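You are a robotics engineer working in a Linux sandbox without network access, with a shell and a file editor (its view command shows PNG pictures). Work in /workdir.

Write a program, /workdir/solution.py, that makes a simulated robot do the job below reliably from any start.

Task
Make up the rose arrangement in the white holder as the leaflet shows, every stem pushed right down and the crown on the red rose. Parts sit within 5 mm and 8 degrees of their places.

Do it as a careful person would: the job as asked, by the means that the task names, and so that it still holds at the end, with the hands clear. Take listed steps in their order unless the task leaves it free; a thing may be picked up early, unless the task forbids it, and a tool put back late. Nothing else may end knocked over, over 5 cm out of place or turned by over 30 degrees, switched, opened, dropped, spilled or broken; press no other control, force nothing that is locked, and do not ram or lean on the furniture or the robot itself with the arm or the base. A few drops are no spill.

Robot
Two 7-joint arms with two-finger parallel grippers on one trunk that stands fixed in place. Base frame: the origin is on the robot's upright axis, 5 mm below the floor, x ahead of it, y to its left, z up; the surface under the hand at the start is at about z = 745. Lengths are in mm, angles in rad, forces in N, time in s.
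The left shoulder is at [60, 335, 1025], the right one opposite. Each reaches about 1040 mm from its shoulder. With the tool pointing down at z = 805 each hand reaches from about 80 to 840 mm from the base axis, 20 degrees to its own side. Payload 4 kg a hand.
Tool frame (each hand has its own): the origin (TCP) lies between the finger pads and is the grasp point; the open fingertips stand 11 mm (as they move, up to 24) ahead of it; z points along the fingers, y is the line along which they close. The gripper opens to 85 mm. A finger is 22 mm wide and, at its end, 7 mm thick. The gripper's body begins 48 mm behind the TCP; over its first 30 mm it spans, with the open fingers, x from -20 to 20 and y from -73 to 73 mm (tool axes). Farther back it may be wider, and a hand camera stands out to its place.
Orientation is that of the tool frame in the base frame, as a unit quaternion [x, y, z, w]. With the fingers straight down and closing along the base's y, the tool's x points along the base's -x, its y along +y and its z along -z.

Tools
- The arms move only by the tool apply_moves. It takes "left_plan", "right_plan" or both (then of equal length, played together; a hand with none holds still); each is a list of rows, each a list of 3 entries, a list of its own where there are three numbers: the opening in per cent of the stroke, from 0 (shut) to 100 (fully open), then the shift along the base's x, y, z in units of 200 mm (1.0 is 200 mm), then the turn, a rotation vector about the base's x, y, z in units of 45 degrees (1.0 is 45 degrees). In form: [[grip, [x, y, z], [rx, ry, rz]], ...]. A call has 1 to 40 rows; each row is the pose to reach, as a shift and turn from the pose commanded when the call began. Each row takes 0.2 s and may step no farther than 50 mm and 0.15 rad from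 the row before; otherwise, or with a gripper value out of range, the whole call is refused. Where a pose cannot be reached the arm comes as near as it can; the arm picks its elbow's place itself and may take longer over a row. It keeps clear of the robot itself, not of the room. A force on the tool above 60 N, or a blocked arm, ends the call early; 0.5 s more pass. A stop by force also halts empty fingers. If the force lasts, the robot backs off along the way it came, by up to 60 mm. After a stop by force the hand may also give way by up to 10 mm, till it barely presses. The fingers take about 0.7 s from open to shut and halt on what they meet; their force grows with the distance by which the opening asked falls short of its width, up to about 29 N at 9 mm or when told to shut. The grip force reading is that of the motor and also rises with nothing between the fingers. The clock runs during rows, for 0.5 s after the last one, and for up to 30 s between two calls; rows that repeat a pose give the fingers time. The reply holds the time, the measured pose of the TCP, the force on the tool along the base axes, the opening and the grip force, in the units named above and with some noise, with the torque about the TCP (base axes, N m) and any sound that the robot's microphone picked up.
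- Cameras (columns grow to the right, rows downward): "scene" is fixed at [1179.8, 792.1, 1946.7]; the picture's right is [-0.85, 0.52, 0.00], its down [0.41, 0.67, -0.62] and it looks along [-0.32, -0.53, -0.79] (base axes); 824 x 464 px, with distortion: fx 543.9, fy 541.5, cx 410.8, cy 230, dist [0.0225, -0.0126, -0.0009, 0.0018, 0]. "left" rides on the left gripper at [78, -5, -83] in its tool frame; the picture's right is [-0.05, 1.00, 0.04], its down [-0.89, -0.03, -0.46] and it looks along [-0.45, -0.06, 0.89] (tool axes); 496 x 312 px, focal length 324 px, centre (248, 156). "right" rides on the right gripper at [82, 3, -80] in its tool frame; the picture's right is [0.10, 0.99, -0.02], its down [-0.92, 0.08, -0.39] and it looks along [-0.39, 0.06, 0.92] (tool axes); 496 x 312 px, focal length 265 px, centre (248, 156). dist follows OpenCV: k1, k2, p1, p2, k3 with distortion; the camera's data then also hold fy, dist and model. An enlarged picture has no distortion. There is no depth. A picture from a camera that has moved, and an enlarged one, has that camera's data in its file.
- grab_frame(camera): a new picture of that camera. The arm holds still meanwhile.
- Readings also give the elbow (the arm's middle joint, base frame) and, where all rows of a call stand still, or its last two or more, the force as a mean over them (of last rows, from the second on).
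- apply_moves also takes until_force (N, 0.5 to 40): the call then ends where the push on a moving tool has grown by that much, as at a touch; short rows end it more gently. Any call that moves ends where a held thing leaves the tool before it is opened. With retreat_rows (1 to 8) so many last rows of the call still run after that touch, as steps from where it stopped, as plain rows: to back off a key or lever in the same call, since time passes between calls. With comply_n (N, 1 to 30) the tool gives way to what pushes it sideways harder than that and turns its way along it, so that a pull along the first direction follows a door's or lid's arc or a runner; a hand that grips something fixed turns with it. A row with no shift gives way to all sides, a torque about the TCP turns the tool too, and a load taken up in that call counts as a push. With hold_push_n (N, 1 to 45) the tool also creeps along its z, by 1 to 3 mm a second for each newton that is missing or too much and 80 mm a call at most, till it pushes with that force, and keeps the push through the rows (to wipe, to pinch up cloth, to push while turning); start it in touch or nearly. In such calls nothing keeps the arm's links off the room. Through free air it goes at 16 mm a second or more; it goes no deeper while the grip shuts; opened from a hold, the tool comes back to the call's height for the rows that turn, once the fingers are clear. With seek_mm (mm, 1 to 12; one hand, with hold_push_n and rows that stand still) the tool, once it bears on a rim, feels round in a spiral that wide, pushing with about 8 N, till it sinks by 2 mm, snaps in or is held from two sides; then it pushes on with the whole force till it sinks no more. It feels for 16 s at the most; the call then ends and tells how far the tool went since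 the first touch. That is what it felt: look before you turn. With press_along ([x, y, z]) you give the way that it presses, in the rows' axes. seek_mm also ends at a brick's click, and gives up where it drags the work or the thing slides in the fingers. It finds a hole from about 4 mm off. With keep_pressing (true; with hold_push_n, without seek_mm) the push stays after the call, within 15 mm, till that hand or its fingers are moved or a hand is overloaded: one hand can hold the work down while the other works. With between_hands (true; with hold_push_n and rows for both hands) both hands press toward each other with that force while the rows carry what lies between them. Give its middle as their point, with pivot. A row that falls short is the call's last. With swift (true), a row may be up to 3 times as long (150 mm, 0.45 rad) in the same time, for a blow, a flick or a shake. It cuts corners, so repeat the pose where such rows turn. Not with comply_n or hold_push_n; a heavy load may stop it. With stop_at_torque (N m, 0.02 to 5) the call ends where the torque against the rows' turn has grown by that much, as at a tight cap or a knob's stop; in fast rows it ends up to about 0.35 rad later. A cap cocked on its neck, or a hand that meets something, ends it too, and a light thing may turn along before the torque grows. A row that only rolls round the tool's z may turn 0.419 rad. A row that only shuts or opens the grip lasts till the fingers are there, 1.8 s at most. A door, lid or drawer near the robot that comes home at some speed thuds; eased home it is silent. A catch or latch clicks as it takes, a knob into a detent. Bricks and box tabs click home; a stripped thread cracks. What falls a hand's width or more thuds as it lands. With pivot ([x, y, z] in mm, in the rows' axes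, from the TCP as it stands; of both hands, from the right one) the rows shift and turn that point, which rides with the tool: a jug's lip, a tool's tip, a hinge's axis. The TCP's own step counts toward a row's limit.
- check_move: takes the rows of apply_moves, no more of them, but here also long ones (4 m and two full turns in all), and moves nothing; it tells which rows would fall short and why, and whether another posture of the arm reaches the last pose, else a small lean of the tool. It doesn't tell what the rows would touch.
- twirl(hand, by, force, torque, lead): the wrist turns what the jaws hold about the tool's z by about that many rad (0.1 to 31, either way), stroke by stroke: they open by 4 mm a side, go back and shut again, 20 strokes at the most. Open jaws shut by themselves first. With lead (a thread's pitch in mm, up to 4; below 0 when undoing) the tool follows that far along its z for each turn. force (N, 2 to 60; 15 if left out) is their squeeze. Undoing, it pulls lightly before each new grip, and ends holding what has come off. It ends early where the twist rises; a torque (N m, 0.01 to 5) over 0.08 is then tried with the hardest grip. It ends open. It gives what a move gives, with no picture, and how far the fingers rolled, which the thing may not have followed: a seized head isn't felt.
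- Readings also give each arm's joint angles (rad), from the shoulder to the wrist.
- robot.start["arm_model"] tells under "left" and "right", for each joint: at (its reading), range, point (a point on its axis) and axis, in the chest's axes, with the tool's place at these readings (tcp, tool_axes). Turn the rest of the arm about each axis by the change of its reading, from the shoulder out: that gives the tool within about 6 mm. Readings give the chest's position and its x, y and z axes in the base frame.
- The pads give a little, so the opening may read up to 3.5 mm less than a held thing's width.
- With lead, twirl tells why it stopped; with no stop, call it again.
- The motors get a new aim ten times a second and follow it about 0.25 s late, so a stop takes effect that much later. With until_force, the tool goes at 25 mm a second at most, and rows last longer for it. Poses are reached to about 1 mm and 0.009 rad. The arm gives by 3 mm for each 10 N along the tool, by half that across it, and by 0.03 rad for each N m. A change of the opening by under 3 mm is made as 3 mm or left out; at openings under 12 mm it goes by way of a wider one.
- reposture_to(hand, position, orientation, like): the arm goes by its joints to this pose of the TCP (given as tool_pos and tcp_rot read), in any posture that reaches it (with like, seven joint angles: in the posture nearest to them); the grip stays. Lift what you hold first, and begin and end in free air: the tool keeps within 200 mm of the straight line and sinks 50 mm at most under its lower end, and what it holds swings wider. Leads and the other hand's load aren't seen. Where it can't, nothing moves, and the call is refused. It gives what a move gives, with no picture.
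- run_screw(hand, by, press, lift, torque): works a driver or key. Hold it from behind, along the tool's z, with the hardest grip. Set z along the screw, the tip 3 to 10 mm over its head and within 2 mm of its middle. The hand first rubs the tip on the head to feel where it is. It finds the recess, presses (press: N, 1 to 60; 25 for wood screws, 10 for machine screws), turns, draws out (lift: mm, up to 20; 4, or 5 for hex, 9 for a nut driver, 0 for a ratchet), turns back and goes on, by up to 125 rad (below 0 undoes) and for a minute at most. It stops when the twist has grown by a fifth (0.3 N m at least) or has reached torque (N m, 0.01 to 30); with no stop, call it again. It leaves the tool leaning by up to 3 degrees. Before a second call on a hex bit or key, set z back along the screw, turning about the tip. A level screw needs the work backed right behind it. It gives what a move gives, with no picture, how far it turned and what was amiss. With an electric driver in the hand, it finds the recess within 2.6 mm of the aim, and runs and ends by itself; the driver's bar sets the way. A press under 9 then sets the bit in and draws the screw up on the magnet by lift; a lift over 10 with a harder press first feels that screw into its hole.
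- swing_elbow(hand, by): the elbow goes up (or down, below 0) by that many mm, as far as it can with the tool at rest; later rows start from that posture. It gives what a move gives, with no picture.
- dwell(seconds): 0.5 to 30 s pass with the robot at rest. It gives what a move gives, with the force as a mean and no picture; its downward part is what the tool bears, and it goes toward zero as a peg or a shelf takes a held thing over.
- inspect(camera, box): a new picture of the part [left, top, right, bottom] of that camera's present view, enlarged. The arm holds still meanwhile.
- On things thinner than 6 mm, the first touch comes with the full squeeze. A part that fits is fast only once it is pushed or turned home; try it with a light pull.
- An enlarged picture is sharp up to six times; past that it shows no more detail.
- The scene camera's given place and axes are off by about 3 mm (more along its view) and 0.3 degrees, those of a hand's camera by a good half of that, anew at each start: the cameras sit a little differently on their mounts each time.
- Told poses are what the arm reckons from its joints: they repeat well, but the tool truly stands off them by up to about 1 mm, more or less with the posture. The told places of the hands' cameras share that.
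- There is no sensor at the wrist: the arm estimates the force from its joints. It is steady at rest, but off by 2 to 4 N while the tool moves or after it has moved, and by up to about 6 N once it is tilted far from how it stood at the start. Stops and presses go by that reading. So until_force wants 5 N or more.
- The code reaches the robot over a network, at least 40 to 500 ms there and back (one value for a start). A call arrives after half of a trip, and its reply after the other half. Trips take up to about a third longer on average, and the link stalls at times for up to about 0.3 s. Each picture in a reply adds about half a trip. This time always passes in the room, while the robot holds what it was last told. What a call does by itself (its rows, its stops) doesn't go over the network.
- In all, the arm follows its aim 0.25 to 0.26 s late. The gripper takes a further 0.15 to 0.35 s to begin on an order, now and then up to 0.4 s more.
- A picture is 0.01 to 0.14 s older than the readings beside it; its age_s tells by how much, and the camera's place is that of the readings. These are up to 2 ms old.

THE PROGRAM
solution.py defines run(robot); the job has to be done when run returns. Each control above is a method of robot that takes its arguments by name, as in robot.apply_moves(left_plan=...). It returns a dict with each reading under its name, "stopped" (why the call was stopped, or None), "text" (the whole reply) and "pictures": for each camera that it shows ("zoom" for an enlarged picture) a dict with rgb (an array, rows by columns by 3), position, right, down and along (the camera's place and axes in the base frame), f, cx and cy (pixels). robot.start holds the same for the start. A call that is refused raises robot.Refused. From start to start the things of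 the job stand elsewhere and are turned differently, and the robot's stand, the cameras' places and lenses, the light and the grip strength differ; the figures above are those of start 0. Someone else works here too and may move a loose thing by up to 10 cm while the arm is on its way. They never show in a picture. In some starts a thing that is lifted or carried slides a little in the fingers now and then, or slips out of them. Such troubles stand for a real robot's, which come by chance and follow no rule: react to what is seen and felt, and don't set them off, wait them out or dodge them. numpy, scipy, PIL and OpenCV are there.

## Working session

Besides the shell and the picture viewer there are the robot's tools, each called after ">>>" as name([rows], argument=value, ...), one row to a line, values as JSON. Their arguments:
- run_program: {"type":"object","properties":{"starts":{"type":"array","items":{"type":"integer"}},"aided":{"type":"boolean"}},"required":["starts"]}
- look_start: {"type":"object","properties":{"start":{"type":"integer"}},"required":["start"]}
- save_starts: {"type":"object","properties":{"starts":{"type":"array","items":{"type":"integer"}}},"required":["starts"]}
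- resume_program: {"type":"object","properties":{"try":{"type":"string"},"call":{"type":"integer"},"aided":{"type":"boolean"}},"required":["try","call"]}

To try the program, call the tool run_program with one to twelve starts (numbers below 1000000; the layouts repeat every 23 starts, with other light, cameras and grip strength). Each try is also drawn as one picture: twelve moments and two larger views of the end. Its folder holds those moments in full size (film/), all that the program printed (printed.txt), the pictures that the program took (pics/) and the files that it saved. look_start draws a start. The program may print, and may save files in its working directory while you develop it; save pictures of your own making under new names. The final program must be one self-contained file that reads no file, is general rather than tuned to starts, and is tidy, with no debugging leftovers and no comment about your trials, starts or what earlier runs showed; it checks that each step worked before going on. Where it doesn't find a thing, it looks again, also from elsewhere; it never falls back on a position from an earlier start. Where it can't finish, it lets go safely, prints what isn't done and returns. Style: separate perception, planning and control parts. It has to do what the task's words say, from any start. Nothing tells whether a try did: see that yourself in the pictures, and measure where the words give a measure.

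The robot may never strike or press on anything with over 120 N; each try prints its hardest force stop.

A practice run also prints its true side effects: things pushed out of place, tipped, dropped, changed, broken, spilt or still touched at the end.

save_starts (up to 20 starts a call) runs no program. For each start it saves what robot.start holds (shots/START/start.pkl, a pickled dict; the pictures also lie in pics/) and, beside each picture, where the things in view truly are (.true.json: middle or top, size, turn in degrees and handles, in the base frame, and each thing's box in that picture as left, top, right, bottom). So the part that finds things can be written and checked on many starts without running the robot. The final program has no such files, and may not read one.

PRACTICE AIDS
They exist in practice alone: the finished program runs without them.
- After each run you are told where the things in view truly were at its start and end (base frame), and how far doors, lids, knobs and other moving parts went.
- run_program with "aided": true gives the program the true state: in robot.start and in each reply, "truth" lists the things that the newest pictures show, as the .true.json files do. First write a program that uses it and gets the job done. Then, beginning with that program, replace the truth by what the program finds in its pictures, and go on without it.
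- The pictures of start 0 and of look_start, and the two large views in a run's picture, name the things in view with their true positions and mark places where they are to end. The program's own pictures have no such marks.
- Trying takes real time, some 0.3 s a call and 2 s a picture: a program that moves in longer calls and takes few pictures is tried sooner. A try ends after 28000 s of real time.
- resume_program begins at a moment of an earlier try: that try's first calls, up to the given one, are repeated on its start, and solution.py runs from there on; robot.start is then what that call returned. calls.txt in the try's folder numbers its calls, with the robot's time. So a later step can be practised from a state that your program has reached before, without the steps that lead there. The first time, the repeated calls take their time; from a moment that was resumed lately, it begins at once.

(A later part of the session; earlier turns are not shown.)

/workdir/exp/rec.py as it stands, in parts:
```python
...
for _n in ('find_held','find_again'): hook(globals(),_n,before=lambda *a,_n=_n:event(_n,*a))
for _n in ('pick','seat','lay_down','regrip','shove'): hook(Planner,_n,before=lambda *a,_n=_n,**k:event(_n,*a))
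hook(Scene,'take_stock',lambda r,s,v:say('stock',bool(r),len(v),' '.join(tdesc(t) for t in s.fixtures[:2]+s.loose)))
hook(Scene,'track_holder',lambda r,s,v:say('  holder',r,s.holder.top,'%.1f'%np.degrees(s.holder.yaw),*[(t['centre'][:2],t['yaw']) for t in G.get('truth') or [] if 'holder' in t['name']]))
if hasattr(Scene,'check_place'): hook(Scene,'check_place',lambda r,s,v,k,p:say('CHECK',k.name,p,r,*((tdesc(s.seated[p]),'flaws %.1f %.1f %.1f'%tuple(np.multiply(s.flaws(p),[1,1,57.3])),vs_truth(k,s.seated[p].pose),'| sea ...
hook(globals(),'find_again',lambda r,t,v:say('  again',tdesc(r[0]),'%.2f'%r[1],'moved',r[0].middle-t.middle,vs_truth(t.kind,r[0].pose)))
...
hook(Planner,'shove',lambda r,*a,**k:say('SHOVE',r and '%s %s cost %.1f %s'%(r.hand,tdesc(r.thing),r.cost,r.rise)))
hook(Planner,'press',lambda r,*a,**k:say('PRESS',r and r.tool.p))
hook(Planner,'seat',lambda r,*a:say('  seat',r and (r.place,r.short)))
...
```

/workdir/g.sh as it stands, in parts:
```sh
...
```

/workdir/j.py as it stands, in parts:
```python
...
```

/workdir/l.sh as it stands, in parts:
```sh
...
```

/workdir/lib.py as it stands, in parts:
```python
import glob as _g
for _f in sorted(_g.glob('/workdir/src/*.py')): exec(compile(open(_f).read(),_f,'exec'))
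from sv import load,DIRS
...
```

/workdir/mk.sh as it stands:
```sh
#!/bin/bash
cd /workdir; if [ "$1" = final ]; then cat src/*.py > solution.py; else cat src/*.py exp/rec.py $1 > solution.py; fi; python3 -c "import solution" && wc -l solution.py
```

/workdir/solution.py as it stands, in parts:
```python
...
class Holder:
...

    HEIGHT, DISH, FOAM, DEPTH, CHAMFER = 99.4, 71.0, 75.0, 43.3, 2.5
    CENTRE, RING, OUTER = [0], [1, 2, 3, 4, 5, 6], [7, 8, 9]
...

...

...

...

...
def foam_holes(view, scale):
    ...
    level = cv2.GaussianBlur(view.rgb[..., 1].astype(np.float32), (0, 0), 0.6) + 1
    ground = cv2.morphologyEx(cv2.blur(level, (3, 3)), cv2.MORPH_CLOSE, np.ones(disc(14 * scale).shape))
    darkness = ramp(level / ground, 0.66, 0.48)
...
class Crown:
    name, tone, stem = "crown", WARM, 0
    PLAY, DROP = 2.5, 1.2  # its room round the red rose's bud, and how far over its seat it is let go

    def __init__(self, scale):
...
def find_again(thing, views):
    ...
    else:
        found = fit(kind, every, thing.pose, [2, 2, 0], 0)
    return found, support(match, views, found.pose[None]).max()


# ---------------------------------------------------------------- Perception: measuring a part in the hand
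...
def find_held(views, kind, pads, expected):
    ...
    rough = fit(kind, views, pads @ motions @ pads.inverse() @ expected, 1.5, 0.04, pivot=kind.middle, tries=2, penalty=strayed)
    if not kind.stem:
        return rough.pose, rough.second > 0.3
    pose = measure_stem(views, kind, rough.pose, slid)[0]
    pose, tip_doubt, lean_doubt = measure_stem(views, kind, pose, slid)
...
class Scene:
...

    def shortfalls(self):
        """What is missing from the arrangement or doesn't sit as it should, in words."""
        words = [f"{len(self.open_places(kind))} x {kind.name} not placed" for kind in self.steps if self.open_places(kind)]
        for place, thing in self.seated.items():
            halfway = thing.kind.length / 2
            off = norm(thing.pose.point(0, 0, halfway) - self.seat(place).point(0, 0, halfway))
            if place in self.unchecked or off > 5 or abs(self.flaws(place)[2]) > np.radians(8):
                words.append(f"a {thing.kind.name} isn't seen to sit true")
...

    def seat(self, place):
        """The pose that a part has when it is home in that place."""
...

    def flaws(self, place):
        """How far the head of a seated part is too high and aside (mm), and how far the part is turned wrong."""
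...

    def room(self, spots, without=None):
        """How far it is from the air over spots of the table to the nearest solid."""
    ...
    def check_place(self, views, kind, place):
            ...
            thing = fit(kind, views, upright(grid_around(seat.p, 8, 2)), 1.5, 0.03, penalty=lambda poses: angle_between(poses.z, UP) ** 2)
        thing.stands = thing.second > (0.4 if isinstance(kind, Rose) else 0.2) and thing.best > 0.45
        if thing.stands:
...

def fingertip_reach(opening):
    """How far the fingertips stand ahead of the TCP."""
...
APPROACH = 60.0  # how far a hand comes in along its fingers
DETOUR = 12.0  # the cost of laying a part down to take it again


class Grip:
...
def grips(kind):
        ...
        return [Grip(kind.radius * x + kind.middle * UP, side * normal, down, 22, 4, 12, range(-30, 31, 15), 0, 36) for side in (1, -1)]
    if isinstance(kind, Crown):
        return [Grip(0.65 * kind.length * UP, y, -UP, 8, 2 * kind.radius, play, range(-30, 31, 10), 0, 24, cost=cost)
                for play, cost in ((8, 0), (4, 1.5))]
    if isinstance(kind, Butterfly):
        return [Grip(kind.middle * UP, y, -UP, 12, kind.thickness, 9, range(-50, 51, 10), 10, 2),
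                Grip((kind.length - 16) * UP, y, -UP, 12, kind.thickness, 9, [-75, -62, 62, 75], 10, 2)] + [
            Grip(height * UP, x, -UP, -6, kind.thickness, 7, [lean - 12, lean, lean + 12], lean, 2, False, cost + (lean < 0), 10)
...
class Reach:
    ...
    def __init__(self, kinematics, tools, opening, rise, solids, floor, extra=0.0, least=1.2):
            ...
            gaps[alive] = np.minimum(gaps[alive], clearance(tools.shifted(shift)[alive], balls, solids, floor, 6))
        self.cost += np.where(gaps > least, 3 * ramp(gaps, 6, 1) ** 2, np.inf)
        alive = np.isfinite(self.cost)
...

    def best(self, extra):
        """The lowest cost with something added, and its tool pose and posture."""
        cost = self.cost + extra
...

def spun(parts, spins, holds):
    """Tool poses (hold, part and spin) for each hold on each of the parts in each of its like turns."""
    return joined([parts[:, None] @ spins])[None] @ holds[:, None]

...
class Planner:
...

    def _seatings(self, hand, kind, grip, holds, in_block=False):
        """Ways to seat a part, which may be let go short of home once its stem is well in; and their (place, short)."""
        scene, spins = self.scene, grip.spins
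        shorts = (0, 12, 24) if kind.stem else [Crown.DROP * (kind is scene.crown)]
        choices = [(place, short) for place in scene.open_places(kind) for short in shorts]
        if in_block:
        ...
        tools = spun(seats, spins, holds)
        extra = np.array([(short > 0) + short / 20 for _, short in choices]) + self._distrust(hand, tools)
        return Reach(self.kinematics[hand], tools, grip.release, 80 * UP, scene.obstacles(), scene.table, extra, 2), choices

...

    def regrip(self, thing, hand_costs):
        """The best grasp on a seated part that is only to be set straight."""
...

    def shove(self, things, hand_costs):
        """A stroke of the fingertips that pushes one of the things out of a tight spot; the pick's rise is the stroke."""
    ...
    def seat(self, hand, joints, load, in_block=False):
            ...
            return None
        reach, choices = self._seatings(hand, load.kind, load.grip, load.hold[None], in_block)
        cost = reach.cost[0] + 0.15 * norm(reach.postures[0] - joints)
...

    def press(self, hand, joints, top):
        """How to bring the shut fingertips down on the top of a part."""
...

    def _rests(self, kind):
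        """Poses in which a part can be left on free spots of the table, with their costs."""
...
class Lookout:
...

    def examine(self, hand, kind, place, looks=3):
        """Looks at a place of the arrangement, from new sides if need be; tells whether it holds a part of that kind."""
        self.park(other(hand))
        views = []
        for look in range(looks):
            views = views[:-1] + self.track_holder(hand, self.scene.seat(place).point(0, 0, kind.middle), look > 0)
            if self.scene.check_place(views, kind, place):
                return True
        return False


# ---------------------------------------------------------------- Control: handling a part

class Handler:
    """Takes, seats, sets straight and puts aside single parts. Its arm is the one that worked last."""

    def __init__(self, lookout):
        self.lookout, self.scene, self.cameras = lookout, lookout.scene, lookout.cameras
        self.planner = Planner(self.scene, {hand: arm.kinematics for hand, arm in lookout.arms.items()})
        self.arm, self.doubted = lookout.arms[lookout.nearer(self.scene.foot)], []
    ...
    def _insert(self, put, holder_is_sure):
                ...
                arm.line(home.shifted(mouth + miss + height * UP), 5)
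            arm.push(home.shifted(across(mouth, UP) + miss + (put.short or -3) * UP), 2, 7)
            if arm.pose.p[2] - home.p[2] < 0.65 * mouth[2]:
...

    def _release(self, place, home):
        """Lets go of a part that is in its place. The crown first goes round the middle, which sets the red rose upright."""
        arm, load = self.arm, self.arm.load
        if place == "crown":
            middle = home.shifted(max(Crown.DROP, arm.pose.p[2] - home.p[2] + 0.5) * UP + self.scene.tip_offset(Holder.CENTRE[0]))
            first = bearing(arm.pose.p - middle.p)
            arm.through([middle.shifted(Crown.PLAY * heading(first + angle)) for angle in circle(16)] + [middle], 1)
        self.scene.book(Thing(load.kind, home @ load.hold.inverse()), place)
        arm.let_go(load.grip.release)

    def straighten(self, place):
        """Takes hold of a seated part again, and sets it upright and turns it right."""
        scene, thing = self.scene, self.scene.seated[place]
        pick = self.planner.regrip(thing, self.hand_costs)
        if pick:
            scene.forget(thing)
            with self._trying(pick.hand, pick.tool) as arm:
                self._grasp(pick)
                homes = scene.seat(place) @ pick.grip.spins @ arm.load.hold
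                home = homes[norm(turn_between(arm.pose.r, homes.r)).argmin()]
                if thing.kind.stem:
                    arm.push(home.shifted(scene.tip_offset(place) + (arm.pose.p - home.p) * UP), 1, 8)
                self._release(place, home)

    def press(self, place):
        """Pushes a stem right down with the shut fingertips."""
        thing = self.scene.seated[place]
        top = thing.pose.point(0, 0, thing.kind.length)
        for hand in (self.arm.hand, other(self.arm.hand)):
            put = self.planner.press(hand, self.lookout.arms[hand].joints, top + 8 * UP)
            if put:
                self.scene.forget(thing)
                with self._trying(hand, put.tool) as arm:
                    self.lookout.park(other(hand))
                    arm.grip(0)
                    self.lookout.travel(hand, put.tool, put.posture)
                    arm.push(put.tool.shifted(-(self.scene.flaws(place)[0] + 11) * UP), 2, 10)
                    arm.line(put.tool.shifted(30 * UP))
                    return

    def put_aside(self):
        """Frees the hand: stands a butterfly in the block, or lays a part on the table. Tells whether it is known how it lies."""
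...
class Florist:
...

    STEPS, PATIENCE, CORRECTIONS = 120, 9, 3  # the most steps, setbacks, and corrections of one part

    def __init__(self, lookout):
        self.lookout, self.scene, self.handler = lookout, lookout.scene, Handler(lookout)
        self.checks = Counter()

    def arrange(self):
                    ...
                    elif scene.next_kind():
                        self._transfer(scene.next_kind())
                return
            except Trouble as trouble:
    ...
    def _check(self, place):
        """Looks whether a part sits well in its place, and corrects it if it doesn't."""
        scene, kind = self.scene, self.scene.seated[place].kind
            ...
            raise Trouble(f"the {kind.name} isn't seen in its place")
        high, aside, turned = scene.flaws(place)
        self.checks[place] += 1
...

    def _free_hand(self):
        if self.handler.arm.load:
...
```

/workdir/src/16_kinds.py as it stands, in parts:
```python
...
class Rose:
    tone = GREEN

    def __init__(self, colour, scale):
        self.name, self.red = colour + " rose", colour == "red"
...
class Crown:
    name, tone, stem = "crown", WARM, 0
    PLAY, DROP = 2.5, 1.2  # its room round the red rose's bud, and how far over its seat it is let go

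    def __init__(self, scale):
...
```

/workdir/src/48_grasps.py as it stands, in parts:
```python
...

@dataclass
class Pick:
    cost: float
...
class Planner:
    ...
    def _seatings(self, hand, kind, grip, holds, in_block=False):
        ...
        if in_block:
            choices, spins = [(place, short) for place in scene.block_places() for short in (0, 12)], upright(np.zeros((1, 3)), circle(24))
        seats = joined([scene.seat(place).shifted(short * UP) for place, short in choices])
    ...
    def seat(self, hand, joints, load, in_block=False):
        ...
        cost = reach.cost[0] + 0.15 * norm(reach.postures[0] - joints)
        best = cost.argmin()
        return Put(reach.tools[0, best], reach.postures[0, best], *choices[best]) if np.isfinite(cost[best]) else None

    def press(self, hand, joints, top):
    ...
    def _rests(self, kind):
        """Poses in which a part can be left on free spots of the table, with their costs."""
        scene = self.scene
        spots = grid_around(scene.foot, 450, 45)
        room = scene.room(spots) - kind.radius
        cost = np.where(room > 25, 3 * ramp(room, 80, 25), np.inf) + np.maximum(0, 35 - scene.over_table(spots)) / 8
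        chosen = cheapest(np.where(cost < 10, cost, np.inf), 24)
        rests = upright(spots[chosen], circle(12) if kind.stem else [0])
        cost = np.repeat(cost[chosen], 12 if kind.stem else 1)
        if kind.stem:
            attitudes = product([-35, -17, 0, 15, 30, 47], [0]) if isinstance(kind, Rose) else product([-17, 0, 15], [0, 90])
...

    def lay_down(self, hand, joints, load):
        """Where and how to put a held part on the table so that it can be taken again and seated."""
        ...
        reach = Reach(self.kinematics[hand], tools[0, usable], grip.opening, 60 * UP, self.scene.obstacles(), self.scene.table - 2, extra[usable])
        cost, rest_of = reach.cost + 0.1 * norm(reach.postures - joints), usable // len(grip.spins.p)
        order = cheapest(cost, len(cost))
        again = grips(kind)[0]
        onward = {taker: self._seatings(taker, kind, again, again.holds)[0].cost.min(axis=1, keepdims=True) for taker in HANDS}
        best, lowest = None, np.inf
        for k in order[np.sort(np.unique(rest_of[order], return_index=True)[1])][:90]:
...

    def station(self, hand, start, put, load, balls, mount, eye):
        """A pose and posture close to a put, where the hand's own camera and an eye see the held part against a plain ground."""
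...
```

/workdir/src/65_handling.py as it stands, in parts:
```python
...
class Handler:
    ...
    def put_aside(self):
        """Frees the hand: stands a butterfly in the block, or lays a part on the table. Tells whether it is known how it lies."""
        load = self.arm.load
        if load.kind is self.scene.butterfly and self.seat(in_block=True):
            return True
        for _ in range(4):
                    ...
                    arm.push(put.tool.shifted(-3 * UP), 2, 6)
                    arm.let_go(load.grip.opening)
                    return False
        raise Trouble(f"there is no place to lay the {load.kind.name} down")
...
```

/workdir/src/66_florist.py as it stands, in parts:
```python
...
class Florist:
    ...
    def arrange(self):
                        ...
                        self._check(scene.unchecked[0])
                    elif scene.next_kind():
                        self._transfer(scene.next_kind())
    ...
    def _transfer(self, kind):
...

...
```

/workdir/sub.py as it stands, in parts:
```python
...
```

```bash
cd /workdir && cat > e.py <<'EOF'
from sub import sub
import re
def cut(f,a,b,new):
    import glob
    f=glob.glob('/workdir/src/'+f+'*')[0]; s=open(f).read(); i=s.index(a); j=s.index(b,i) if b else len(s); open(f,'w').write(s[:i]+new+s[j:])
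sub('14','75.0, 43.3','75.0, 42.4')
sub('16','14 * scale','13.4 * scale')
sub('16','''    PLAY, DROP = 2.5, 1.2  # its room round the red rose's bud, and how far over its seat it is let go
''','')
sub('18','''        found = fit(kind, every, thing.pose, [2, 2, 0], 0)
    return''','''        found = fit(kind, every, thing.pose, [2, 2, 0], 0)
    if isinstance(kind, Crown):
        return found, fit_pearls(views, kind, found.pose).best
    return''')
sub('18','''    if not kind.stem:
        return rough.pose, rough.second > 0.3
''','''    if isinstance(kind, Crown):
        crown = max((fit_pearls(views, kind, pose) for pose in (expected, rough.pose)), key=lambda crown: crown.clarity)
        return crown.pose, crown.best > 0.4
    if not kind.stem:
        return rough.pose, rough.second > 0.3
''')
cut('20','    def shortfalls','    def seat(','''    def shortfalls(self):
        """What is missing from the arrangement or doesn't sit as it should, in words."""
        words = [f"{len(self.open_places(kind))} x {kind.name} not placed" for kind in self.steps if self.open_places(kind)]
        return words + [f"a {thing.kind.name} isn't seen to sit true" for place, thing in self.seated.items()
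                        if place in self.unchecked or norm(self.offset(place, thing.kind.length / 2)) > 5 or self.turned(place) > 8]

''')
cut('20','    def flaws','    def room(','''    def offset(self, place, height):
        """How far a point on the axis of a seated part is from where it belongs."""
        return self.seated[place].pose.point(0, 0, height) - self.seat(place).point(0, 0, height)

    def turned(self, place):
        """By how many degrees a seated part is turned wrong."""
        pose = self.seated[place].pose
        twist = wrap(bearing(pose.x) - bearing(self.seat(place).x), np.pi) * (place in Holder.OUTER)
        return np.degrees(np.hypot(twist, angle_between(pose.z, UP)))

    def flaw(self, place):
        """What should be put right about a seated part, if anything. The tall parts may lean too far in their loose holes."""
        kind = self.seated[place].kind
        off = self.offset(place, kind.middle)
        flaws = {"high": off[2] > 4, "leaning": norm(off[:2]) > 3.8 and kind in (self.butterfly, self.crown), "turned": self.turned(place) > 7}
        return next((flaw for flaw in flaws if flaws[flaw]), None)

''')
sub('20','''        thing.stands = thing.second''','''        if kind is self.crown:
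            thing = fit_pearls(views, kind, thing.pose)
        thing.stands = thing.second''')
sub('48','''        shorts = (0, 12, 24) if kind.stem else [Crown.DROP * (kind is scene.crown)]
''','''        shorts = [DROP * (kind in (scene.butterfly, scene.crown))] + [12, 24] * bool(kind.stem)
''')
sub('48','''(short > 0) + short / 20''','''(short > DROP) + short / 20''')
sub('48','''take it again
''','''take it again
DROP = 1.2  # how far over its seat a part is let go if pressing it would rock the tall stems
''')
cut('48','    def regrip','    def shove','')
cut('48','    def press','    def _rests','''    def poke(self, hand, joints, spot, bearings):
        """How to bring the shut fingertips down to a spot, with the line along which they close at one of the bearings."""
        grip = Grip(np.zeros(3), heading(0), -UP, 0, 0, 0, range(-30, 31, 10), 0, 1)
        tools = upright(spot[None], bearings)[None] @ grip.holds[:, None]
        reach = Reach(self.kinematics[hand], tools, 0, 0 * UP, self.scene.obstacles(), self.scene.table, grip.costs[:, None])
        cost = reach.cost + 0.3 * norm(reach.postures - joints) + self._distrust(hand, tools)
        best = np.unravel_index(cost.argmin(), cost.shape)
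        return Put(tools[best], reach.postures[best]) if np.isfinite(cost[best]) else None

''')
cut('48','''
    def best(self, extra)''','''

def spun''','')
sub('48','def _seatings(self, hand, kind, grip, holds, in_block=False):','def _seatings(self, hand, kind, grip, holds, in_block=False, least=2.0):')
sub('48','scene.table, extra, 2), choices','scene.table, extra, least), choices')
sub('48','load.hold[None], in_block)','load.hold[None], in_block, -1)')
sub('48','3 * ramp(gaps, 6, 1) ** 2','6 * ramp(gaps, 6, -1) ** 2')
cut('65','    def _release','    def put_aside','''    def _release(self, place, home):
        """Lets go of a part that is in its place. The crown first draws the red rose upright."""
        arm, load = self.arm, self.arm.load
        if place == "crown":
            arm.line(home.shifted(max(DROP, arm.pose.p[2] - home.p[2] + 0.5) * UP), 1)
        self.scene.book(Thing(load.kind, home @ load.hold.inverse()), place)
        arm.let_go(load.grip.release)

    def _poke(self, thing, spot, bearings, stroke):
        """Brings the shut fingertips to a spot by a seated part, and makes a slow stroke from there."""
        for hand in (self.arm.hand, other(self.arm.hand)):
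            put = self.planner.poke(hand, self.lookout.arms[hand].joints, spot, bearings)
            if put:
                self.scene.forget(thing)
                with self._trying(hand, put.tool) as arm:
                    self.lookout.park(other(hand))
                    arm.grip(0)
                    over = put.tool.shifted(-0.6 * APPROACH * put.tool.z)
                    self.lookout.travel(hand, over, put.posture)
                    if arm.push(put.tool, 4, 8) < 3:
                        arm.push(put.tool.shifted(stroke), 0.7, 10)
                    arm.through([put.tool, over], 4)
                    return

    def press(self, place):
        """Pushes a stem right down."""
        thing = self.scene.seated[place]
        high = self.scene.offset(place, 0)[2]
        self._poke(thing, thing.pose.point(0, 0, thing.kind.length + 8), circle(12), -(high + 11) * UP)

    def nudge(self, place):
        """Pushes the head of a part that leans back over its hole, with the back of a finger."""
        thing = self.scene.seated[place]
        off = across(self.scene.offset(place, thing.kind.middle), UP)
        sides = [(bearing(off), thing.kind.radius - 0.4)]
        if thing.kind is self.scene.butterfly:
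            sides = zip(bearing(thing.pose.x) + circle(4), [thing.kind.radius, STEM_RADIUS] * 2)
        side, extent = max(sides, key=lambda side: off @ heading(side[0]))
        spot = thing.middle + (extent + FINGER + 6) * heading(side)
        self._poke(thing, spot, side + circle(2), -(6 + off @ heading(side)) * heading(side))

''')
sub('65','sets straight','corrects')
sub('65','(put.short or -3)','(put.short or -2.5)')
sub('40','def fingertip_reach','FINGER = 7.0  # its thickness\n\n\ndef fingertip_reach')
cut('64','    def examine',None,'''    def examine(self, hand, kind, place, looks=3):
        """Looks at a place of the arrangement, from new sides if something seems amiss; tells whether it holds such a part."""
        self.park(other(hand))
        views, seen = [], False
        for look in range(looks):
            views = views[:-1] + self.track_holder(hand, self.scene.seat(place).point(0, 0, kind.middle), look > 0)
            seen = self.scene.check_place(views, kind, place) or seen
            if seen and self.scene.flaw(place) in (None, "leaning")[:look + 1]:
                break
        return seen

    def review(self, hand):
        """Looks at the whole arrangement, and notes the parts that need a closer look."""
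        self.park(other(hand))
        views = self.track_holder(hand)
        for place, thing in list(self.scene.seated.items()):
            if not self.scene.check_place(views, thing.kind, place) or self.scene.flaw(place):
                self.scene.forget(self.scene.seated[place])
''')
cut('66','        high, aside','    def _free_hand','''        flaw = scene.flaw(place)
        if flaw and self.corrections[place] < self.CORRECTIONS:
            self.corrections[place] += 1
            self.reviewed = False
            if flaw == "leaning":
                self.handler.nudge(place)
            elif isinstance(kind, Rose):
                self.handler.press(place)
            else:
                scene.admit([scene.unseat(place)])

''')
sub('66','self.checks = Counter()','self.corrections, self.reviewed = Counter(), False')
sub('66','''                        self._transfer(scene.next_kind())
''','''                        self.reviewed = False
                        self._transfer(scene.next_kind())
                    elif not self.reviewed:
                        self.reviewed = True
                        self.lookout.review(self.handler.arm.hand)
''')
sub('66','120, 9, 3','150, 9, 4')
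sub('exp/rec.py',"'lay_down','regrip','shove'","'lay_down','poke','shove'")
sub('exp/rec.py',"'flaws %.1f %.1f %.1f'%tuple(np.multiply(s.flaws(p),[1,1,57.3]))","str(s.flaw(p))+' flaws %.1f %.1f %.1f'%(s.offset(p,k.middle)[2],norm(s.offset(p,k.middle)[:2]),s.turned(p))")
s=open('exp/rec.py').read(); s=re.sub(r"hook\(Planner,'regrip'.*\n","",s).replace("hook(Planner,'press',lambda r,*a,**k:say('PRESS',r and r.tool.p))","hook(Planner,'poke',lambda r,*a,**k:say('PRESS' if len(a[-1])>2 else 'NUDGE',r and r.tool.p))"); open('exp/rec.py','w').write(s)
sub('lib.py','43.3-14','42.4-13.4')
s=open('g.sh').read().replace('REGRIP','NUDGE|REFUSED'); open('g.sh','w').write(s)
open('sub.py','a').write('''def cut(f,a,b,new):
    import glob
    f=glob.glob('/workdir/src/'+f+'*')[0]; s=open(f).read(); i=s.index(a); j=s.index(b,i) if b else len(s); open(f,'w').write(s[:i]+new+s[j:])
''')
EOF
python3 e.py; ./mk.sh; python3 -m pyflakes solution.py 2>&1 | head; cat > t_review.py <<'EOF'
from lib import *
import glob
for d in sorted(glob.glob('runs/%s_*'%sys.argv[1])):
    R=Run(d); E=[e for e in R.L['events'] if e[0]=='check_place']
    for e in E[::-1]:
        s,V,k,pl=R.un(e[3])
        if pl=='crown': break
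    else: continue
    s.size_up(); o=[]
    for k,P in s.steps.items():
        for p in P:
            ok=s.check_place(V,k,p); t=s.seated[p]; o.append('%s%d/%d'%(k.name[:2],100*t.best,100*t.second)+(':%s'%s.flaw(p) if s.flaw(p) else '') if ok else k.name[:2]+' UNSEEN')
    print(d[-2:],' '.join(o))
EOF
python3 t_review.py '01[48]' | head -20
```

```text
2485 solution.py
python3.13: No module named pyflakes
46 fr88/77 cr UNSEEN cr88/73 cr92/89 cr89/83 cr81/78 cr UNSEEN re57/45 bu75/71 bu63/53 bu74/69 cr99/69
48 fr73/64 cr91/82 cr87/81 cr89/87 cr88/87 cr92/84 cr90/61 re58/51:high bu74/64:leaning bu53/42:leaning bu64/49 cr94/68
49 fr71/68 cr91/82 cr86/75 cr89/89 cr89/73 cr88/85 cr89/85 re64/60 bu67/40 bu76/73 bu65/45 cr103/99:leaning
51 fr75/72 cr87/82 cr UNSEEN cr91/49 cr83/72 cr98/89 cr90/86 re65/51 bu82/64:leaning bu72/50 bu68/51:leaning cr85/78
52 fr80/68 cr91/89 cr96/93 cr87/54 cr91/88 cr84/79 cr88/74 re60/51 bu68/63 bu80/73 bu52/50:leaning cr103/87
54 fr80/66 cr88/51 cr76/63:high cr81/76 cr87/79 cr94/82 cr84/76 re UNSEEN bu66/60:leaning bu81/75 bu68/44 cr94/69
57 fr74/69 cr92/89 cr92/54 cr100/75 cr94/51 cr92/89 cr95/53 re63/52 bu81/76 bu77/22:turned bu82/49 cr110/89
59 fr80/66 cr UNSEEN cr90/82 cr92/87 cr98/90 cr90/47 cr92/77 re51/51 bu69/65 bu71/68:leaning bu82/54:leaning cr99/81
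60 fr85/75 cr81/52 cr87/80 cr89/89 cr96/92 cr86/44 cr95/90 re65/53 bu61/55 bu76/66:leaning bu80/67 cr95/64
67 fr79/76 cr UNSEEN cr86/85 cr87/84 cr96/88 cr88/87 cr80/71 re55/44 bu59/58 bu73/44 bu72/69 cr77/67:leaning
55 fr79/68 cr89/85 cr97/92 cr89/86 cr90/77 cr UNSEEN cr87/67 re58/54 bu75/72 bu61/59 bu59/41 cr99/74
56 fr84/65 cr93/91:high cr91/90 cr95/67 cr89/88 cr91/90 cr95/89 re60/53 bu51/24 bu80/54 bu57/50:leaning cr125/89
```

```bash
cd /workdir && cat > e.py <<'EOF'
from sub import *
cut('64','    def review',None,'''    def review(self, hand):
        """Looks at the tall parts, which later work may have rocked, and notes those that need a closer look."""
        self.park(other(hand))
        scene, views = self.scene, self.track_holder(hand)
        for place in Holder.OUTER + ["crown"]:
            if not scene.check_place(views, scene.seated[place].kind, place) or scene.flaw(place):
                scene.forget(scene.seated[place])
''')
EOF
python3 e.py; ./mk.sh; cat > lint.py <<'EOF'
import ast,builtins,sys,re,glob
src=''.join(open(f).read() for f in sorted(glob.glob('src/*.py'))); T=ast.parse(src)
names={n.id for n in ast.walk(T) if isinstance(n,ast.Name) and isinstance(n.ctx,ast.Store)}|{n.name for n in ast.walk(T) if isinstance(n,(ast.FunctionDef,ast.ClassDef,ast.ExceptHandler))}|{n.arg for n in ast.walk(T) if isinstance(n,ast.arg)}|{(a.asname or a.name) for n in ast.walk(T) if isinstance(n,(ast.Import,ast.ImportFrom)) for a in n.names}
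print('undefined',{n.id for n in ast.walk(T) if isinstance(n,ast.Name)}-names-set(dir(builtins)))
print('unused',[n for n in names|{n.attr for n in ast.walk(T) if isinstance(n,ast.Attribute) and isinstance(n.ctx,ast.Store)} if n and len(re.findall(r'\b%s\b'%n,src))<2])
own={n.attr for n in ast.walk(T) if isinstance(n,ast.Attribute) and isinstance(n.ctx,ast.Store)}|names
print('attrs?',{n.attr for n in ast.walk(T) if isinstance(n,ast.Attribute) and re.search(r'(self|scene|arm|planner|handler|lookout|thing|kind|Crown|Holder)$',ast.unparse(n.value))}-own)
print('long',[i+1 for i,l in enumerate(src.split('\n')) if len(l)>150])
EOF
python3 lint.py
```

```text
2485 solution.py
undefined set()
unused ['__getitem__', '__matmul__']
attrs? set()
long []
```

>>> run_program(starts=[61,64], aided=true)

```text
start 61: the program ran to its end; ended at 962 s after 596 calls; force stops 0; side effects: none; picture: runs/019_start61/film.png
truly, at the start (base frame, mm): flower holder middle [693.0, -167.0, 795.0], turned 134.0 degrees; pleated frill middle [911.0, 117.0, 778.0], turned 163.0 degrees; cream stem rose middle [445.0, -187.0, 795.0], turned 43.0 degrees; cream stem rose middle [352.0, -174.0, 767.0], turned 148.0 degrees; cream stem rose middle [519.0, -210.0, 795.0], turned 137.0 degrees; cream stem rose middle [465.0, -263.0, 795.0], turned 153.0 degrees; cream stem rose middle [532.0, -284.0, 795.0], turned -82.0 degrees; cream stem rose middle [481.0, -332.0, 795.0], turned -35.0 degrees; red stem rose middle [400.0, -413.0, 767.0], turned 44.0 degrees; butterfly pick middle [596.0, -309.0, 819.0], turned -137.0 degrees; butterfly pick middle [544.0, -356.0, 819.0], turned -137.0 degrees; butterfly pick middle [491.0, -404.0, 819.0], turned -137.0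 degrees; little crown middle [549.0, 5.0, 754.0], turned -108.0 degrees; stem block middle [479.0, -278.0, 763.0], turned -137.0 degrees
truly, at the end (base frame, mm): flower holder middle [693.0, -167.0, 795.0], turned 134.0 degrees; pleated frill middle [695.0, -167.0, 851.0], turned 131.0 degrees; cream stem rose middle [678.0, -221.0, 848.0], turned -15.0 degrees; cream stem rose middle [654.0, -128.0, 848.0], turned 96.0 degrees; cream stem rose middle [709.0, -113.0, 848.0], turned 150.0 degrees; cream stem rose middle [640.0, -179.0, 848.0], turned 145.0 degrees; cream stem rose middle [746.0, -152.0, 848.0], turned -141.0 degrees; cream stem rose middle [731.0, -205.0, 848.0], turned -103.0 degrees; red stem rose middle [694.0, -164.0, 861.0], turned 30.0 degrees; butterfly pick middle [677.0, -100.0, 872.0], turned -167.0 degrees; butterfly pick middle [761.0, -181.0, 872.0], turned -105.0 degrees; butterfly pick middle [646.0, -218.0, 872.0], turned -47.0 degrees; little crown middle [695.0, -164.0, 917.0], turned -165.0 degrees
The arrangement is complete.

start 64: the program ran to its end; ended at 2158 s after 1086 calls; force stops 0; side effects: none; picture: runs/019_start64/film.png
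truly, at the start (base frame, mm): flower holder middle [675.0, -97.0, 795.0], turned 156.0 degrees; pleated frill middle [877.0, 139.0, 777.0], turned 112.0 degrees; cream stem rose middle [408.0, -107.0, 766.0], turned -31.0 degrees; cream stem rose middle [325.0, -181.0, 766.0], turned 153.0 degrees; cream stem rose middle [517.0, -188.0, 795.0], turned 140.0 degrees; cream stem rose middle [466.0, -244.0, 795.0], turned -173.0 degrees; cream stem rose middle [542.0, -262.0, 795.0], turned -79.0 degrees; cream stem rose middle [403.0, -384.0, 766.0], turned -17.0 degrees; red stem rose middle [305.0, -289.0, 766.0], turned 45.0 degrees; butterfly pick middle [612.0, -272.0, 820.0], turned -134.0 degrees; butterfly pick middle [561.0, -331.0, 819.0], turned -134.0 degrees; butterfly pick middle [512.0, -382.0, 819.0], turned -134.0 degrees; little crown middle [578.0, 48.0, 753.0], turned 48.0 degrees; stem block middle [485.0, -259.0, 762.0], turned -134.0 degrees
truly, at the end (base frame, mm): flower holder middle [675.0, -97.0, 795.0], turned 156.0 degrees; pleated frill middle [676.0, -96.0, 852.0], turned 94.0 degrees; cream stem rose middle [680.0, -152.0, 849.0], turned 111.0 degrees; cream stem rose middle [720.0, -64.0, 849.0], turned 108.0 degrees; cream stem rose middle [622.0, -75.0, 849.0], turned -179.0 degrees; cream stem rose middle [668.0, -42.0, 849.0], turned -172.0 degrees; cream stem rose middle [630.0, -129.0, 849.0], turned -58.0 degrees; cream stem rose middle [727.0, -120.0, 849.0], turned -178.0 degrees; red stem rose middle [674.0, -96.0, 862.0], turned -180.0 degrees; butterfly pick middle [648.0, -165.0, 873.0], turned -24.0 degrees; butterfly pick middle [636.0, -44.0, 873.0], turned 36.0 degrees; butterfly pick middle [742.0, -90.0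, 873.0], turned -83.0 degrees; little crown middle [672.0, -92.0, 919.0], turned 124.0 degrees
Not done: a crown isn't seen to sit true.
```

```bash
cd /workdir && ./g.sh 019 61 64 | head -50; python3 j.py 019
```

```text
=== 61 [ 878| 962|c595|p147] END
c299 p73 LAY [ 650.9 -392.3  779.3]
c394 p96 NUDGE [ 629.  -229.5  947.4]
c410 p100 NUDGE [ 661.6 -202.   948.4]
c426 p104 NUDGE [ 632.6 -231.2  948. ]
c442 p108 NUDGE [ 663.2 -203.1  947.5]
c523 p128 NUDGE [ 735.5 -189.2  946.7]
c539 p132 NUDGE [ 744.7 -226.4  947.5]
=== 64 [1847|2157|c1085|p244] END
c228 p59 LAY [516.5  -9.1 781.4]
c413 p98 NUDGE [ 641.6 -179.   948.1]
c429 p102 NUDGE [ 655.9 -142.6  948. ]
c446 p106 NUDGE [ 639.1 -177.8  948. ]
c462 p110 NUDGE [ 657.  -143.1  948.2]
c540 p128 ! NoWay the butterfly lies a little otherwise
c544 p129 ! NoWay the butterfly lies a little otherwise
c570 p133 ! NoWay the butterfly lies a little otherwise
c997 p216 NUDGE None
c997 p216 NUDGE [646.  -74.1 942.8]
c1017 p220 NUDGE [ 699.8 -123.4  942.4]
c1033 p224 NUDGE [647.6 -70.5 942.5]
c1049 p228 NUDGE [ 701.3 -122.5  942.4]
t61 fri2.0/0 cre1.4/2 cre1.1/0 cre1.6/2 cre1.3/2 cre1.8/3 cre1.4/4 red3.2/4 but1.6/1y-1 but5.6/3y1 but4.4/3y-1 cro3.6/4
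t64 fri1.4/0 cre1.1/3 cre0.4/0 cre2.1/2 cre1.3/0 cre1.0/0 cre1.0/3 red1.4/1 but5.1/3y0 but3.2/2y0 but1.6/0y1 cro5.8/1
```

```bash
cd /workdir && python3 tr.py 019_61 380 455 butter | head -30; python3 tr.py 019_64 975 1070 red crown| head -30; ./l.sh 019_64 575 680 140 | head -30
```

```text
380 push/travel/_travel h(693,-167 y134) but(-49,-46,138 t0) 
382 close_up/_insert/seat h(693,-167 y134) but(-48,-46,138 t0) 
383 line/_insert/seat h(693,-167 y134) but(-48,-46,129 t0) 
384 line/_insert/seat h(693,-167 y134) but(-48,-46,127 t0) 
386 push/_insert/seat h(693,-167 y134) but(-48,-46,78 t0) 
387 grip/let_go/_release h(693,-167 y134) but(-50,-48,77 t3) 
388 line/let_go/_release h(693,-167 y134) but(-50,-49,77 t3) 
402 push/_poke/nudge h(693,-167 y134) but(-45,-49,77 t3) 
418 push/_poke/nudge h(693,-167 y134) but(-47,-51,77 t3) 
434 push/_poke/nudge h(693,-167 y134) but(-44,-48,77 t4) 
448 push/_poke/nudge h(693,-167 y134) but(-44,-50,77 t4) 
450 push/_poke/nudge h(693,-167 y134) but(-47,-51,77 t3) 
975 travel/_travel/travel h(675,-97 y156) red(2,-1,67 t4) 
984 line/_insert/seat h(675,-97 y156) red(2,-1,67 t4) cro(2,-3,147 t3) 
985 line/_insert/seat h(675,-97 y156) red(2,-1,67 t4) cro(2,-3,145 t3) 
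987 push/_insert/seat h(675,-97 y156) red(2,-1,67 t4) cro(2,-4,125 t3) 
988 line/_release/_insert h(675,-97 y156) red(0,0,67 t2) cro(-1,1,127 t3) 
989 grip/let_go/_release h(675,-97 y156) red(-1,1,67 t0) cro(-3,3,124 t0) 
1009 push/_poke/nudge h(675,-97 y156) red(2,-1,67 t4) cro(4,-2,124 t4) 
1010 _poke/nudge/_check h(675,-97 y156) red(2,-1,67 t4) cro(4,-3,124 t4) 
1025 push/_poke/nudge h(675,-97 y156) red(-1,1,67 t1) cro(-4,5,124 t1) 
1039 push/_poke/nudge h(675,-97 y156) red(-1,1,67 t1) cro(-4,4,124 t1) 
1040 _in_reach/push/_poke h(675,-97 y156) red(-1,1,67 t1) cro(-3,5,124 t1) 
1041 push/_poke/nudge h(675,-97 y156) red(2,-1,67 t3) cro(4,-3,124 t3) 
1057 push/_poke/nudge h(675,-97 y156) red(-1,1,67 t1) cro(-3,5,124 t1) 
575 p134 again but^(608,-284,867 t3|66/66) 0.66 moved [-6.4 -7. -0.1] ERR [-1. -2.2 -2.4] tilt 3.2/3 yaw 1
575 p134 ! NoWay the butterfly lies a little otherwise
575 p134 PICK right but^(608,-284,867 t3|0/0) cost 25.6 lean -29 w23 direct False
582 p135 again but^(613,-280,867 t2|87/87) 0.87 moved [4.3 3.8 0.1] ERR [ 1.5 -0. -2.4] tilt 2.2/3 yaw 1
582 p135 ! NoWay the butterfly lies a little otherwise
582 p135 PICK right but^(613,-280,867 t2|0/0) cost 26.2 lean 50 w23 direct False
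589 p136 again but^(609,-283,867 t3|86/86) 0.87 moved [-3.2 -3.7 -0.1] ERR [-0.4 -2.1 -2.4] tilt 3.1/3 yaw -1
593 p136 shut 5.1
594 p136 seat ((np.float64(-73.23198375116932), np.float64(102.41864394185276), np.float64(6.155731967489593)), 0)
598 p138 held 2 False 2.8/0.7 tip moved [-0.2 2.1 -2.9] swung 1.4 ERR [-2.4 -4. -1.5] tilt 1.2/2 yaw 1
601 p139 held 3 True 0.7/0.1 tip moved [-2.4 1.5 -2.5] swung 2.1 ERR [-1. -1.3 0.7] tilt 2.1/2 yaw -1
603 p139 seat ((np.float64(-73.23198375116932), np.float64(102.41864394185276), np.float64(6.155731967489593)), 0)
610 p139 stop stopped in row 22 (right hand): the force on the tool changed by as much as was asked; the commanded pose now lies on the row'
611 p139 shut 5.1
611 p139 push left 5.5 F [-0.3 2.3 2.5] w 5.1
613 p139 PICK right but^(609,-277,868 t0|0/0) cost 25.4 lean -20 w23 direct False
620 p140 again but^(602,-283,867 t4|80/80) 0.81 moved [-7.2 -6.3 -0.4] ERR [ 2.1 3.1 -3.5] tilt 4.4/5 yaw -0
620 p140 ! NoWay the butterfly lies a little otherwise
620 p140 Setback: the butterfly lies a little otherwise.
626 p142 holder True [674.3 -96.4 846.9] 36.3 ([675.0, -97.0], 156.0)
643 p149 stock True 7 lea(902,-366,1031 t0|77/47) blo(484,-258,739 t0|77/57) but^(602,-283,868 t4|85/71) cro(577,47,752 t0|69/68)
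643 p149 PICK right but^(602,-283,868 t4|85/71) cost 25.4 lean 9 w23 direct False
646 p150 again but^(603,-283,868 t4|86/75) 0.75 moved [ 0.7 0.6 -0. ] ERR [ 3.1 3.4 -3.2] tilt 4.3/5 yaw 1
650 p150 shut 5.1
651 p150 seat ((np.float64(0.0), np.float64(102.41864394185276), np.float64(6.155731967489593)), 0)
655 p152 held 2 False 1.6/1.3 tip moved [-13.7 -0.5 10.1] swung 6.2 ERR [ -2.4 -6.5 -10.9] tilt 6.2/1 yaw -2
658 p153 held 3 True 0.6/0.1 tip moved [ 0.5 -0.1 -2.9] swung 0.6 ERR [0.1 1. 0.4] tilt 0.7/1 yaw -1
660 p153 seat ((np.float64(0.0), np.float64(102.41864394185276), np.float64(6.155731967489593)), 0)
668 p153 shut 5.1
668 p153 push left 5.2 F [ 0.8 -1.4 -1.9] w 5.1
```

```bash
cd /workdir && cat > e.py <<'EOF'
from sub import *
cut('65','    def _release','        self.scene.book(','''    def _release(self, place, home):
        """Lets go of a part that is in its place."""
        arm, load = self.arm, self.arm.load
        if place == "crown":
            shifts = crown_shifts(across(self.scene.mouth(place), UP))
            lift = max(2.5, arm.pose.p[2] - home.p[2] + 1) * UP
            arm.through([home.shifted(lift + shift) for shift in shifts], 0.8)
            arm.push(home.shifted(shifts[-1] + DROP * UP), 0.7, 7)
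''')
cut('65','    def nudge','    def put_aside','''    def tip_back(self, place):
        """Nudges a part that leans far to one side over to the other, with the back of a finger."""
        thing = self.scene.seated[place]
        off = across(self.scene.offset(place, thing.kind.middle), UP)
        spot = thing.middle + (thing.kind.radius + FINGER + 5) * unit(off)
        self._poke(thing, spot, bearing(off) + circle(2), -off - 7 * unit(off))

''')
sub('48','''@dataclass
class Pick:''','''def crown_shifts(lean):
    """Where to take the crown, from round the bud of a rose that leans so far, for it to come to rest near the middle."""
    far = norm(lean)
    if far > Rose.SWAY / 2 + 0.5:
        return np.outer([far, far - Rose.SWAY - Crown.PLAY, min(0, far - Rose.SWAY + Crown.PLAY)], unit(lean))
    return np.outer([far, max(0, far - Crown.PLAY)], unit(lean))


@dataclass
class Pick:''')
sub('48','DROP = 1.2','DROP = 0.4')
sub('16','''    tone = GREEN
''','''    tone = GREEN
    SWAY = 10.0  # how far the red one's top goes from resting on one side of its hole to resting on the other
''')
sub('16','''"crown", WARM, 0
''','''"crown", WARM, 0
    PLAY = 2.0  # its room round the red rose's bud
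''')
sub('20','''        flaws = {"high": off[2] > 4, "leaning": norm(off[:2]) > 3.8 and kind in (self.butterfly, self.crown), "turned": self.turned(place) > 7}
''','''        flaws = {"high": off[2] > 4, "leaning": norm(off[:2]) > {self.butterfly: 5.3, self.crown: 4.2}.get(kind, np.inf),
                 "turned": self.turned(place) > 7}
''')
cut('66','        flaw = scene.flaw','    def _free_hand','''        flaw = scene.flaw(place)
        if flaw and self.corrections[place] < self.CORRECTIONS:
            self.corrections[place] += 1
            if isinstance(kind, Rose):
                self.handler.press(place)
            elif kind is scene.crown and flaw == "leaning" and norm(scene.offset(place, kind.middle)) > 0.6 * Rose.SWAY:
                self.handler.tip_back(place)
            else:
                scene.admit([scene.unseat(place)])

''')
sub('66','self.corrections, self.reviewed = Counter(), False','self.corrections, self.reviewed = Counter(), False')
cut('66','''                    elif scene.next_kind():''','''                return
''','''                    elif scene.next_kind() is scene.crown and not self.reviewed:
                        self.reviewed = True
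                        self.lookout.review(self.handler.arm.hand, Holder.OUTER)
                    elif scene.next_kind():
                        self._transfer(scene.next_kind())
''')
cut('66','''        if not self.scene.spares(kind):''','''        if pick and not''','''        scene = self.scene
        if not scene.spares(kind):
            raise Trouble(f"no {kind.name} is to be seen")
        self.reviewed &= kind is scene.crown
        pick = self.handler.take(scene.spares(kind))
        if pick and kind is scene.crown:
            self.lookout.examine(pick.hand, scene.red, Holder.CENTRE[0])
''')
cut('64','    def review',None,'''    def review(self, hand, places):
        """Looks at parts that later work may have rocked, and notes those that need a closer look."""
        self.park(other(hand))
        scene, views = self.scene, self.track_holder(hand)
        for place in places:
            if not scene.check_place(views, scene.seated[place].kind, place) or scene.flaw(place):
                scene.forget(scene.seated[place])
''')
EOF
python3 e.py; python3 lint.py;  ./l.sh 019_64 530 575 140 | head -14; cat > a.py <<'EOF'
from lib import *
np.set_printoptions(precision=1,suppress=True,linewidth=200)
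R=Run('019_64'); ims=[]
for p in (128,129,133,134,135,136):
    th,V=R.event('find_again',p); f=find_again(th,V)[0]; ims.append(label(fitw(draw(V[0],[f])),p))
show(ims)
pl,things,hc=R.event('pick',149); print(things[0].pose.z,things[0].pose.x, pl.scene.open_places(things[0].kind), pl.scene.seat(pl.scene.open_places(things[0].kind)[0]).p)
for g in grips(things[0].kind)[:2]:
  for h in HANDS: print(h,pl._takings(h,things[0],g,55*UP).cost.min(1), pl._seatings(h,things[0].kind,g,g.holds)[0].cost.min(1))
EOF
python3 a.py
```

```text
undefined set()
unused ['__getitem__', '__matmul__']
attrs? set()
long []
535 p127 push left 5.1 F [-0.5 -1.6 -0.3] w 5.1
537 p127 PICK right but^(609,-277,868 t0|0/0) cost 24.0 lean 10 w23 direct False
540 p128 again but^(606,-286,868 t4|77/77) 0.78 moved [-3.1 -8.8 -0.1] ERR [-3.2 -4.4 -2.2] tilt 4.3/2 yaw -4
540 p128 ! NoWay the butterfly lies a little otherwise
540 p128 PICK right but^(606,-286,868 t4|0/0) cost 24.1 lean 10 w23 direct False
544 p129 again but^(616,-272,868 t3|77/77) 0.77 moved [10. 13.7 0.1] ERR [ 2.6 3.5 -2.1] tilt 3.9/2 yaw -3
544 p129 ! NoWay the butterfly lies a little otherwise
544 p129 PICK right but^(616,-272,868 t3|0/0) cost 24.3 lean 0 w23 direct False
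547 p130 again but^(616,-272,868 t3|77/77) 0.77 moved [ 0.2 -0.1 -0.1] ERR [ 2.8 3.4 -2.1] tilt 3.9/2 yaw -3
551 p130 shut 5.1
552 p130 seat ((np.float64(0.0), np.float64(102.41864394185276), np.float64(6.155731967489593)), 0)
556 p132 held 2 True 1.2/0.3 tip moved [-0.9 -2.3 -1.8] swung 3.9 ERR [ 1.5 1.8 -1.4] tilt 4.2/4 yaw -2
556 p132 seat ((np.float64(-73.23198375116932), np.float64(102.41864394185276), np.float64(6.155731967489593)), 0)
564 p132 push left 4.4 F [ 0.8 -0.6 1.1] w 5.1
[-0.1 -0.1  1. ] [-0.3 -1.  -0.1] [9] [742.7 -88.8 802.3]
left [inf inf inf inf inf inf inf inf inf inf inf] [0.2 inf inf inf inf inf inf inf inf inf 0.2]
right [2.3 2.3 2.2 2.2 2.2 1.7 1.4 2.3 1.7 0.9 1.1] [inf inf inf inf inf inf inf inf inf inf inf]
left [inf inf inf inf] [0.  0.  0.  0.2]
right [2.4 2.  1.4 1.8] [inf inf inf inf]
```

View /workdir/viz/a.png

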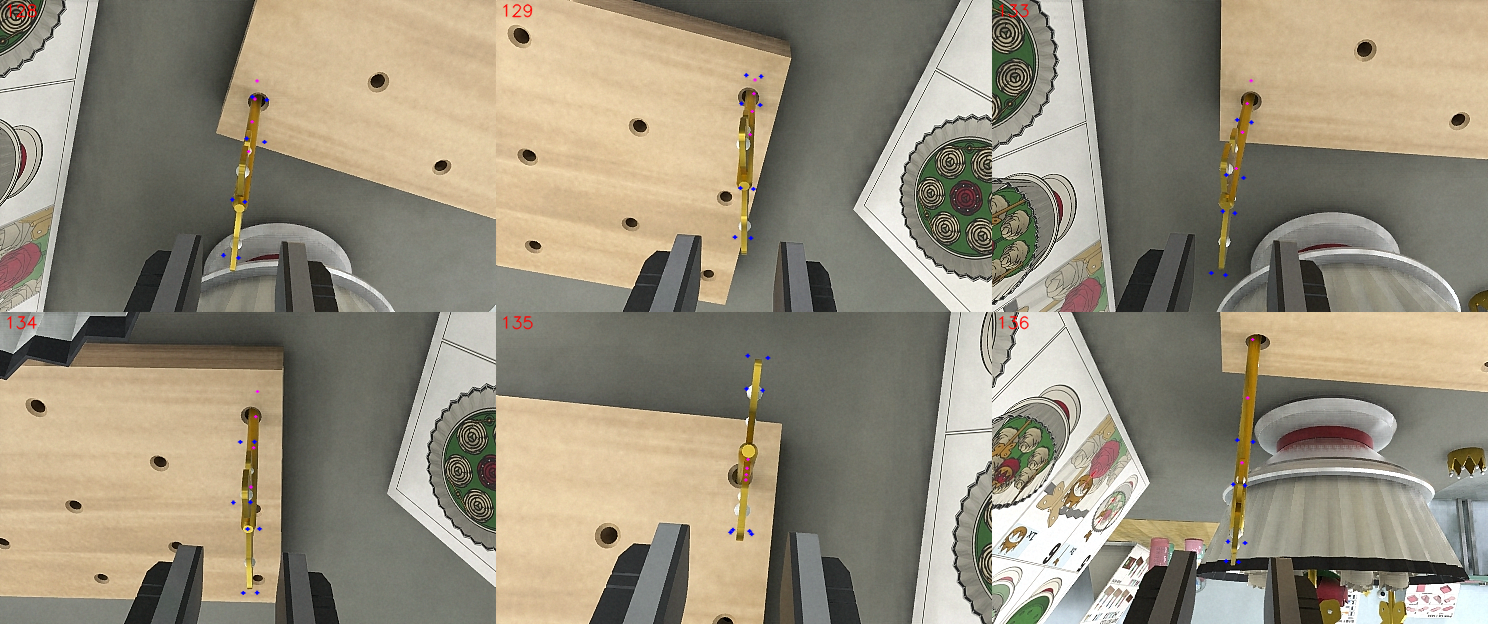

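```bash
cd /workdir && cat > e.py <<'EOF'
from sub import *
cut('48','''        cost, rest_of =''','''    def station''','''        cost, rest_of = reach.cost + 0.1 * norm(reach.postures - joints), usable // len(grip.spins.p)
        best = self._best_rest(kind, rests, rest_of, cost)
        return None if best is None else Put(reach.tools[best], reach.postures[best])

''')
sub('48','''    def lay_down(''','''    def _best_rest(self, kind, rests, rest_of, cost):
        """Which of some ways to leave a part in one of the rests is best, counting the way from there to its seat."""
        onward = [(hand, grip, self._seatings(hand, kind, grip, grip.holds)[0].cost.min(axis=1, keepdims=True))
                  for hand in HANDS for grip in grips(kind)[:1 + isinstance(kind, Butterfly)]]
        order, best, lowest = cheapest(cost, len(cost)), None, np.inf
        for k in order[np.sort(np.unique(rest_of[order], return_index=True)[1])][:120]:
            if cost[k] + 1 > lowest:
                break
            thing = Thing(kind, rests[rest_of[k]])
            total = cost[k] + min(DETOUR, *((self._takings(hand, thing, grip, 60 * UP).cost + rest).min() for hand, grip, rest in onward))
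            if total < lowest:
                best, lowest = k, total
        return best

    def lay_down(''')
sub('48','''        best = cost.argmin()
        return Put(reach.tools[0, best], reach.postures[0, best], *choices[best]) if np.isfinite(cost[best]) else None
''','''        if np.isfinite(cost).any():
            best = self._best_rest(load.kind, reach.tools[0] @ load.hold.inverse(), np.arange(len(cost)), cost) if in_block else cost.argmin()
            return Put(reach.tools[0, best], reach.postures[0, best], *choices[best])
''')
sub('48','''[(place, short) for place in scene.block_places() for short in (0, 12)], upright(np.zeros((1, 3)), circle(24))''','''[(place, 0) for place in scene.block_places()], upright(np.zeros((1, 3)), circle(12))''')
sub('65','''or lays a part on the table. Tells whether it is known how it lies."""''','''or lays a part on the table."""''')
sub('65','''self.seat(in_block=True):
            return True''','''self.seat(in_block=True):
            return''')
sub('65','''                    arm.let_go(load.grip.opening)
                    return False''','''                    arm.let_go(load.grip.opening)
                    return''')
sub('66',''' and not self.handler.put_aside():
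''',''':
            self.handler.put_aside()
''')
EOF
python3 e.py; python3 lint.py; ./mk.sh; cat > a.py <<'EOF'
from lib import *
R=Run('019_64'); a=R.event('seat',150); t=time.time(); print(a[0].seat(*a[1:]).place,time.time()-t)
a=R.event('lay_down',59); t=time.time(); print(a[0].lay_down(*a[1:]).tool.p,time.time()-t)
EOF
python3 a.py
```

```text
undefined set()
unused ['__matmul__', '__getitem__']
attrs? set()
long []
2503 solution.py
(np.float64(-75.3546499468554), np.float64(-23.986128011252564), np.float64(6.155731967489593)) 1.213681936264038
[516.49  -9.07 781.39] 2.268078327178955
```

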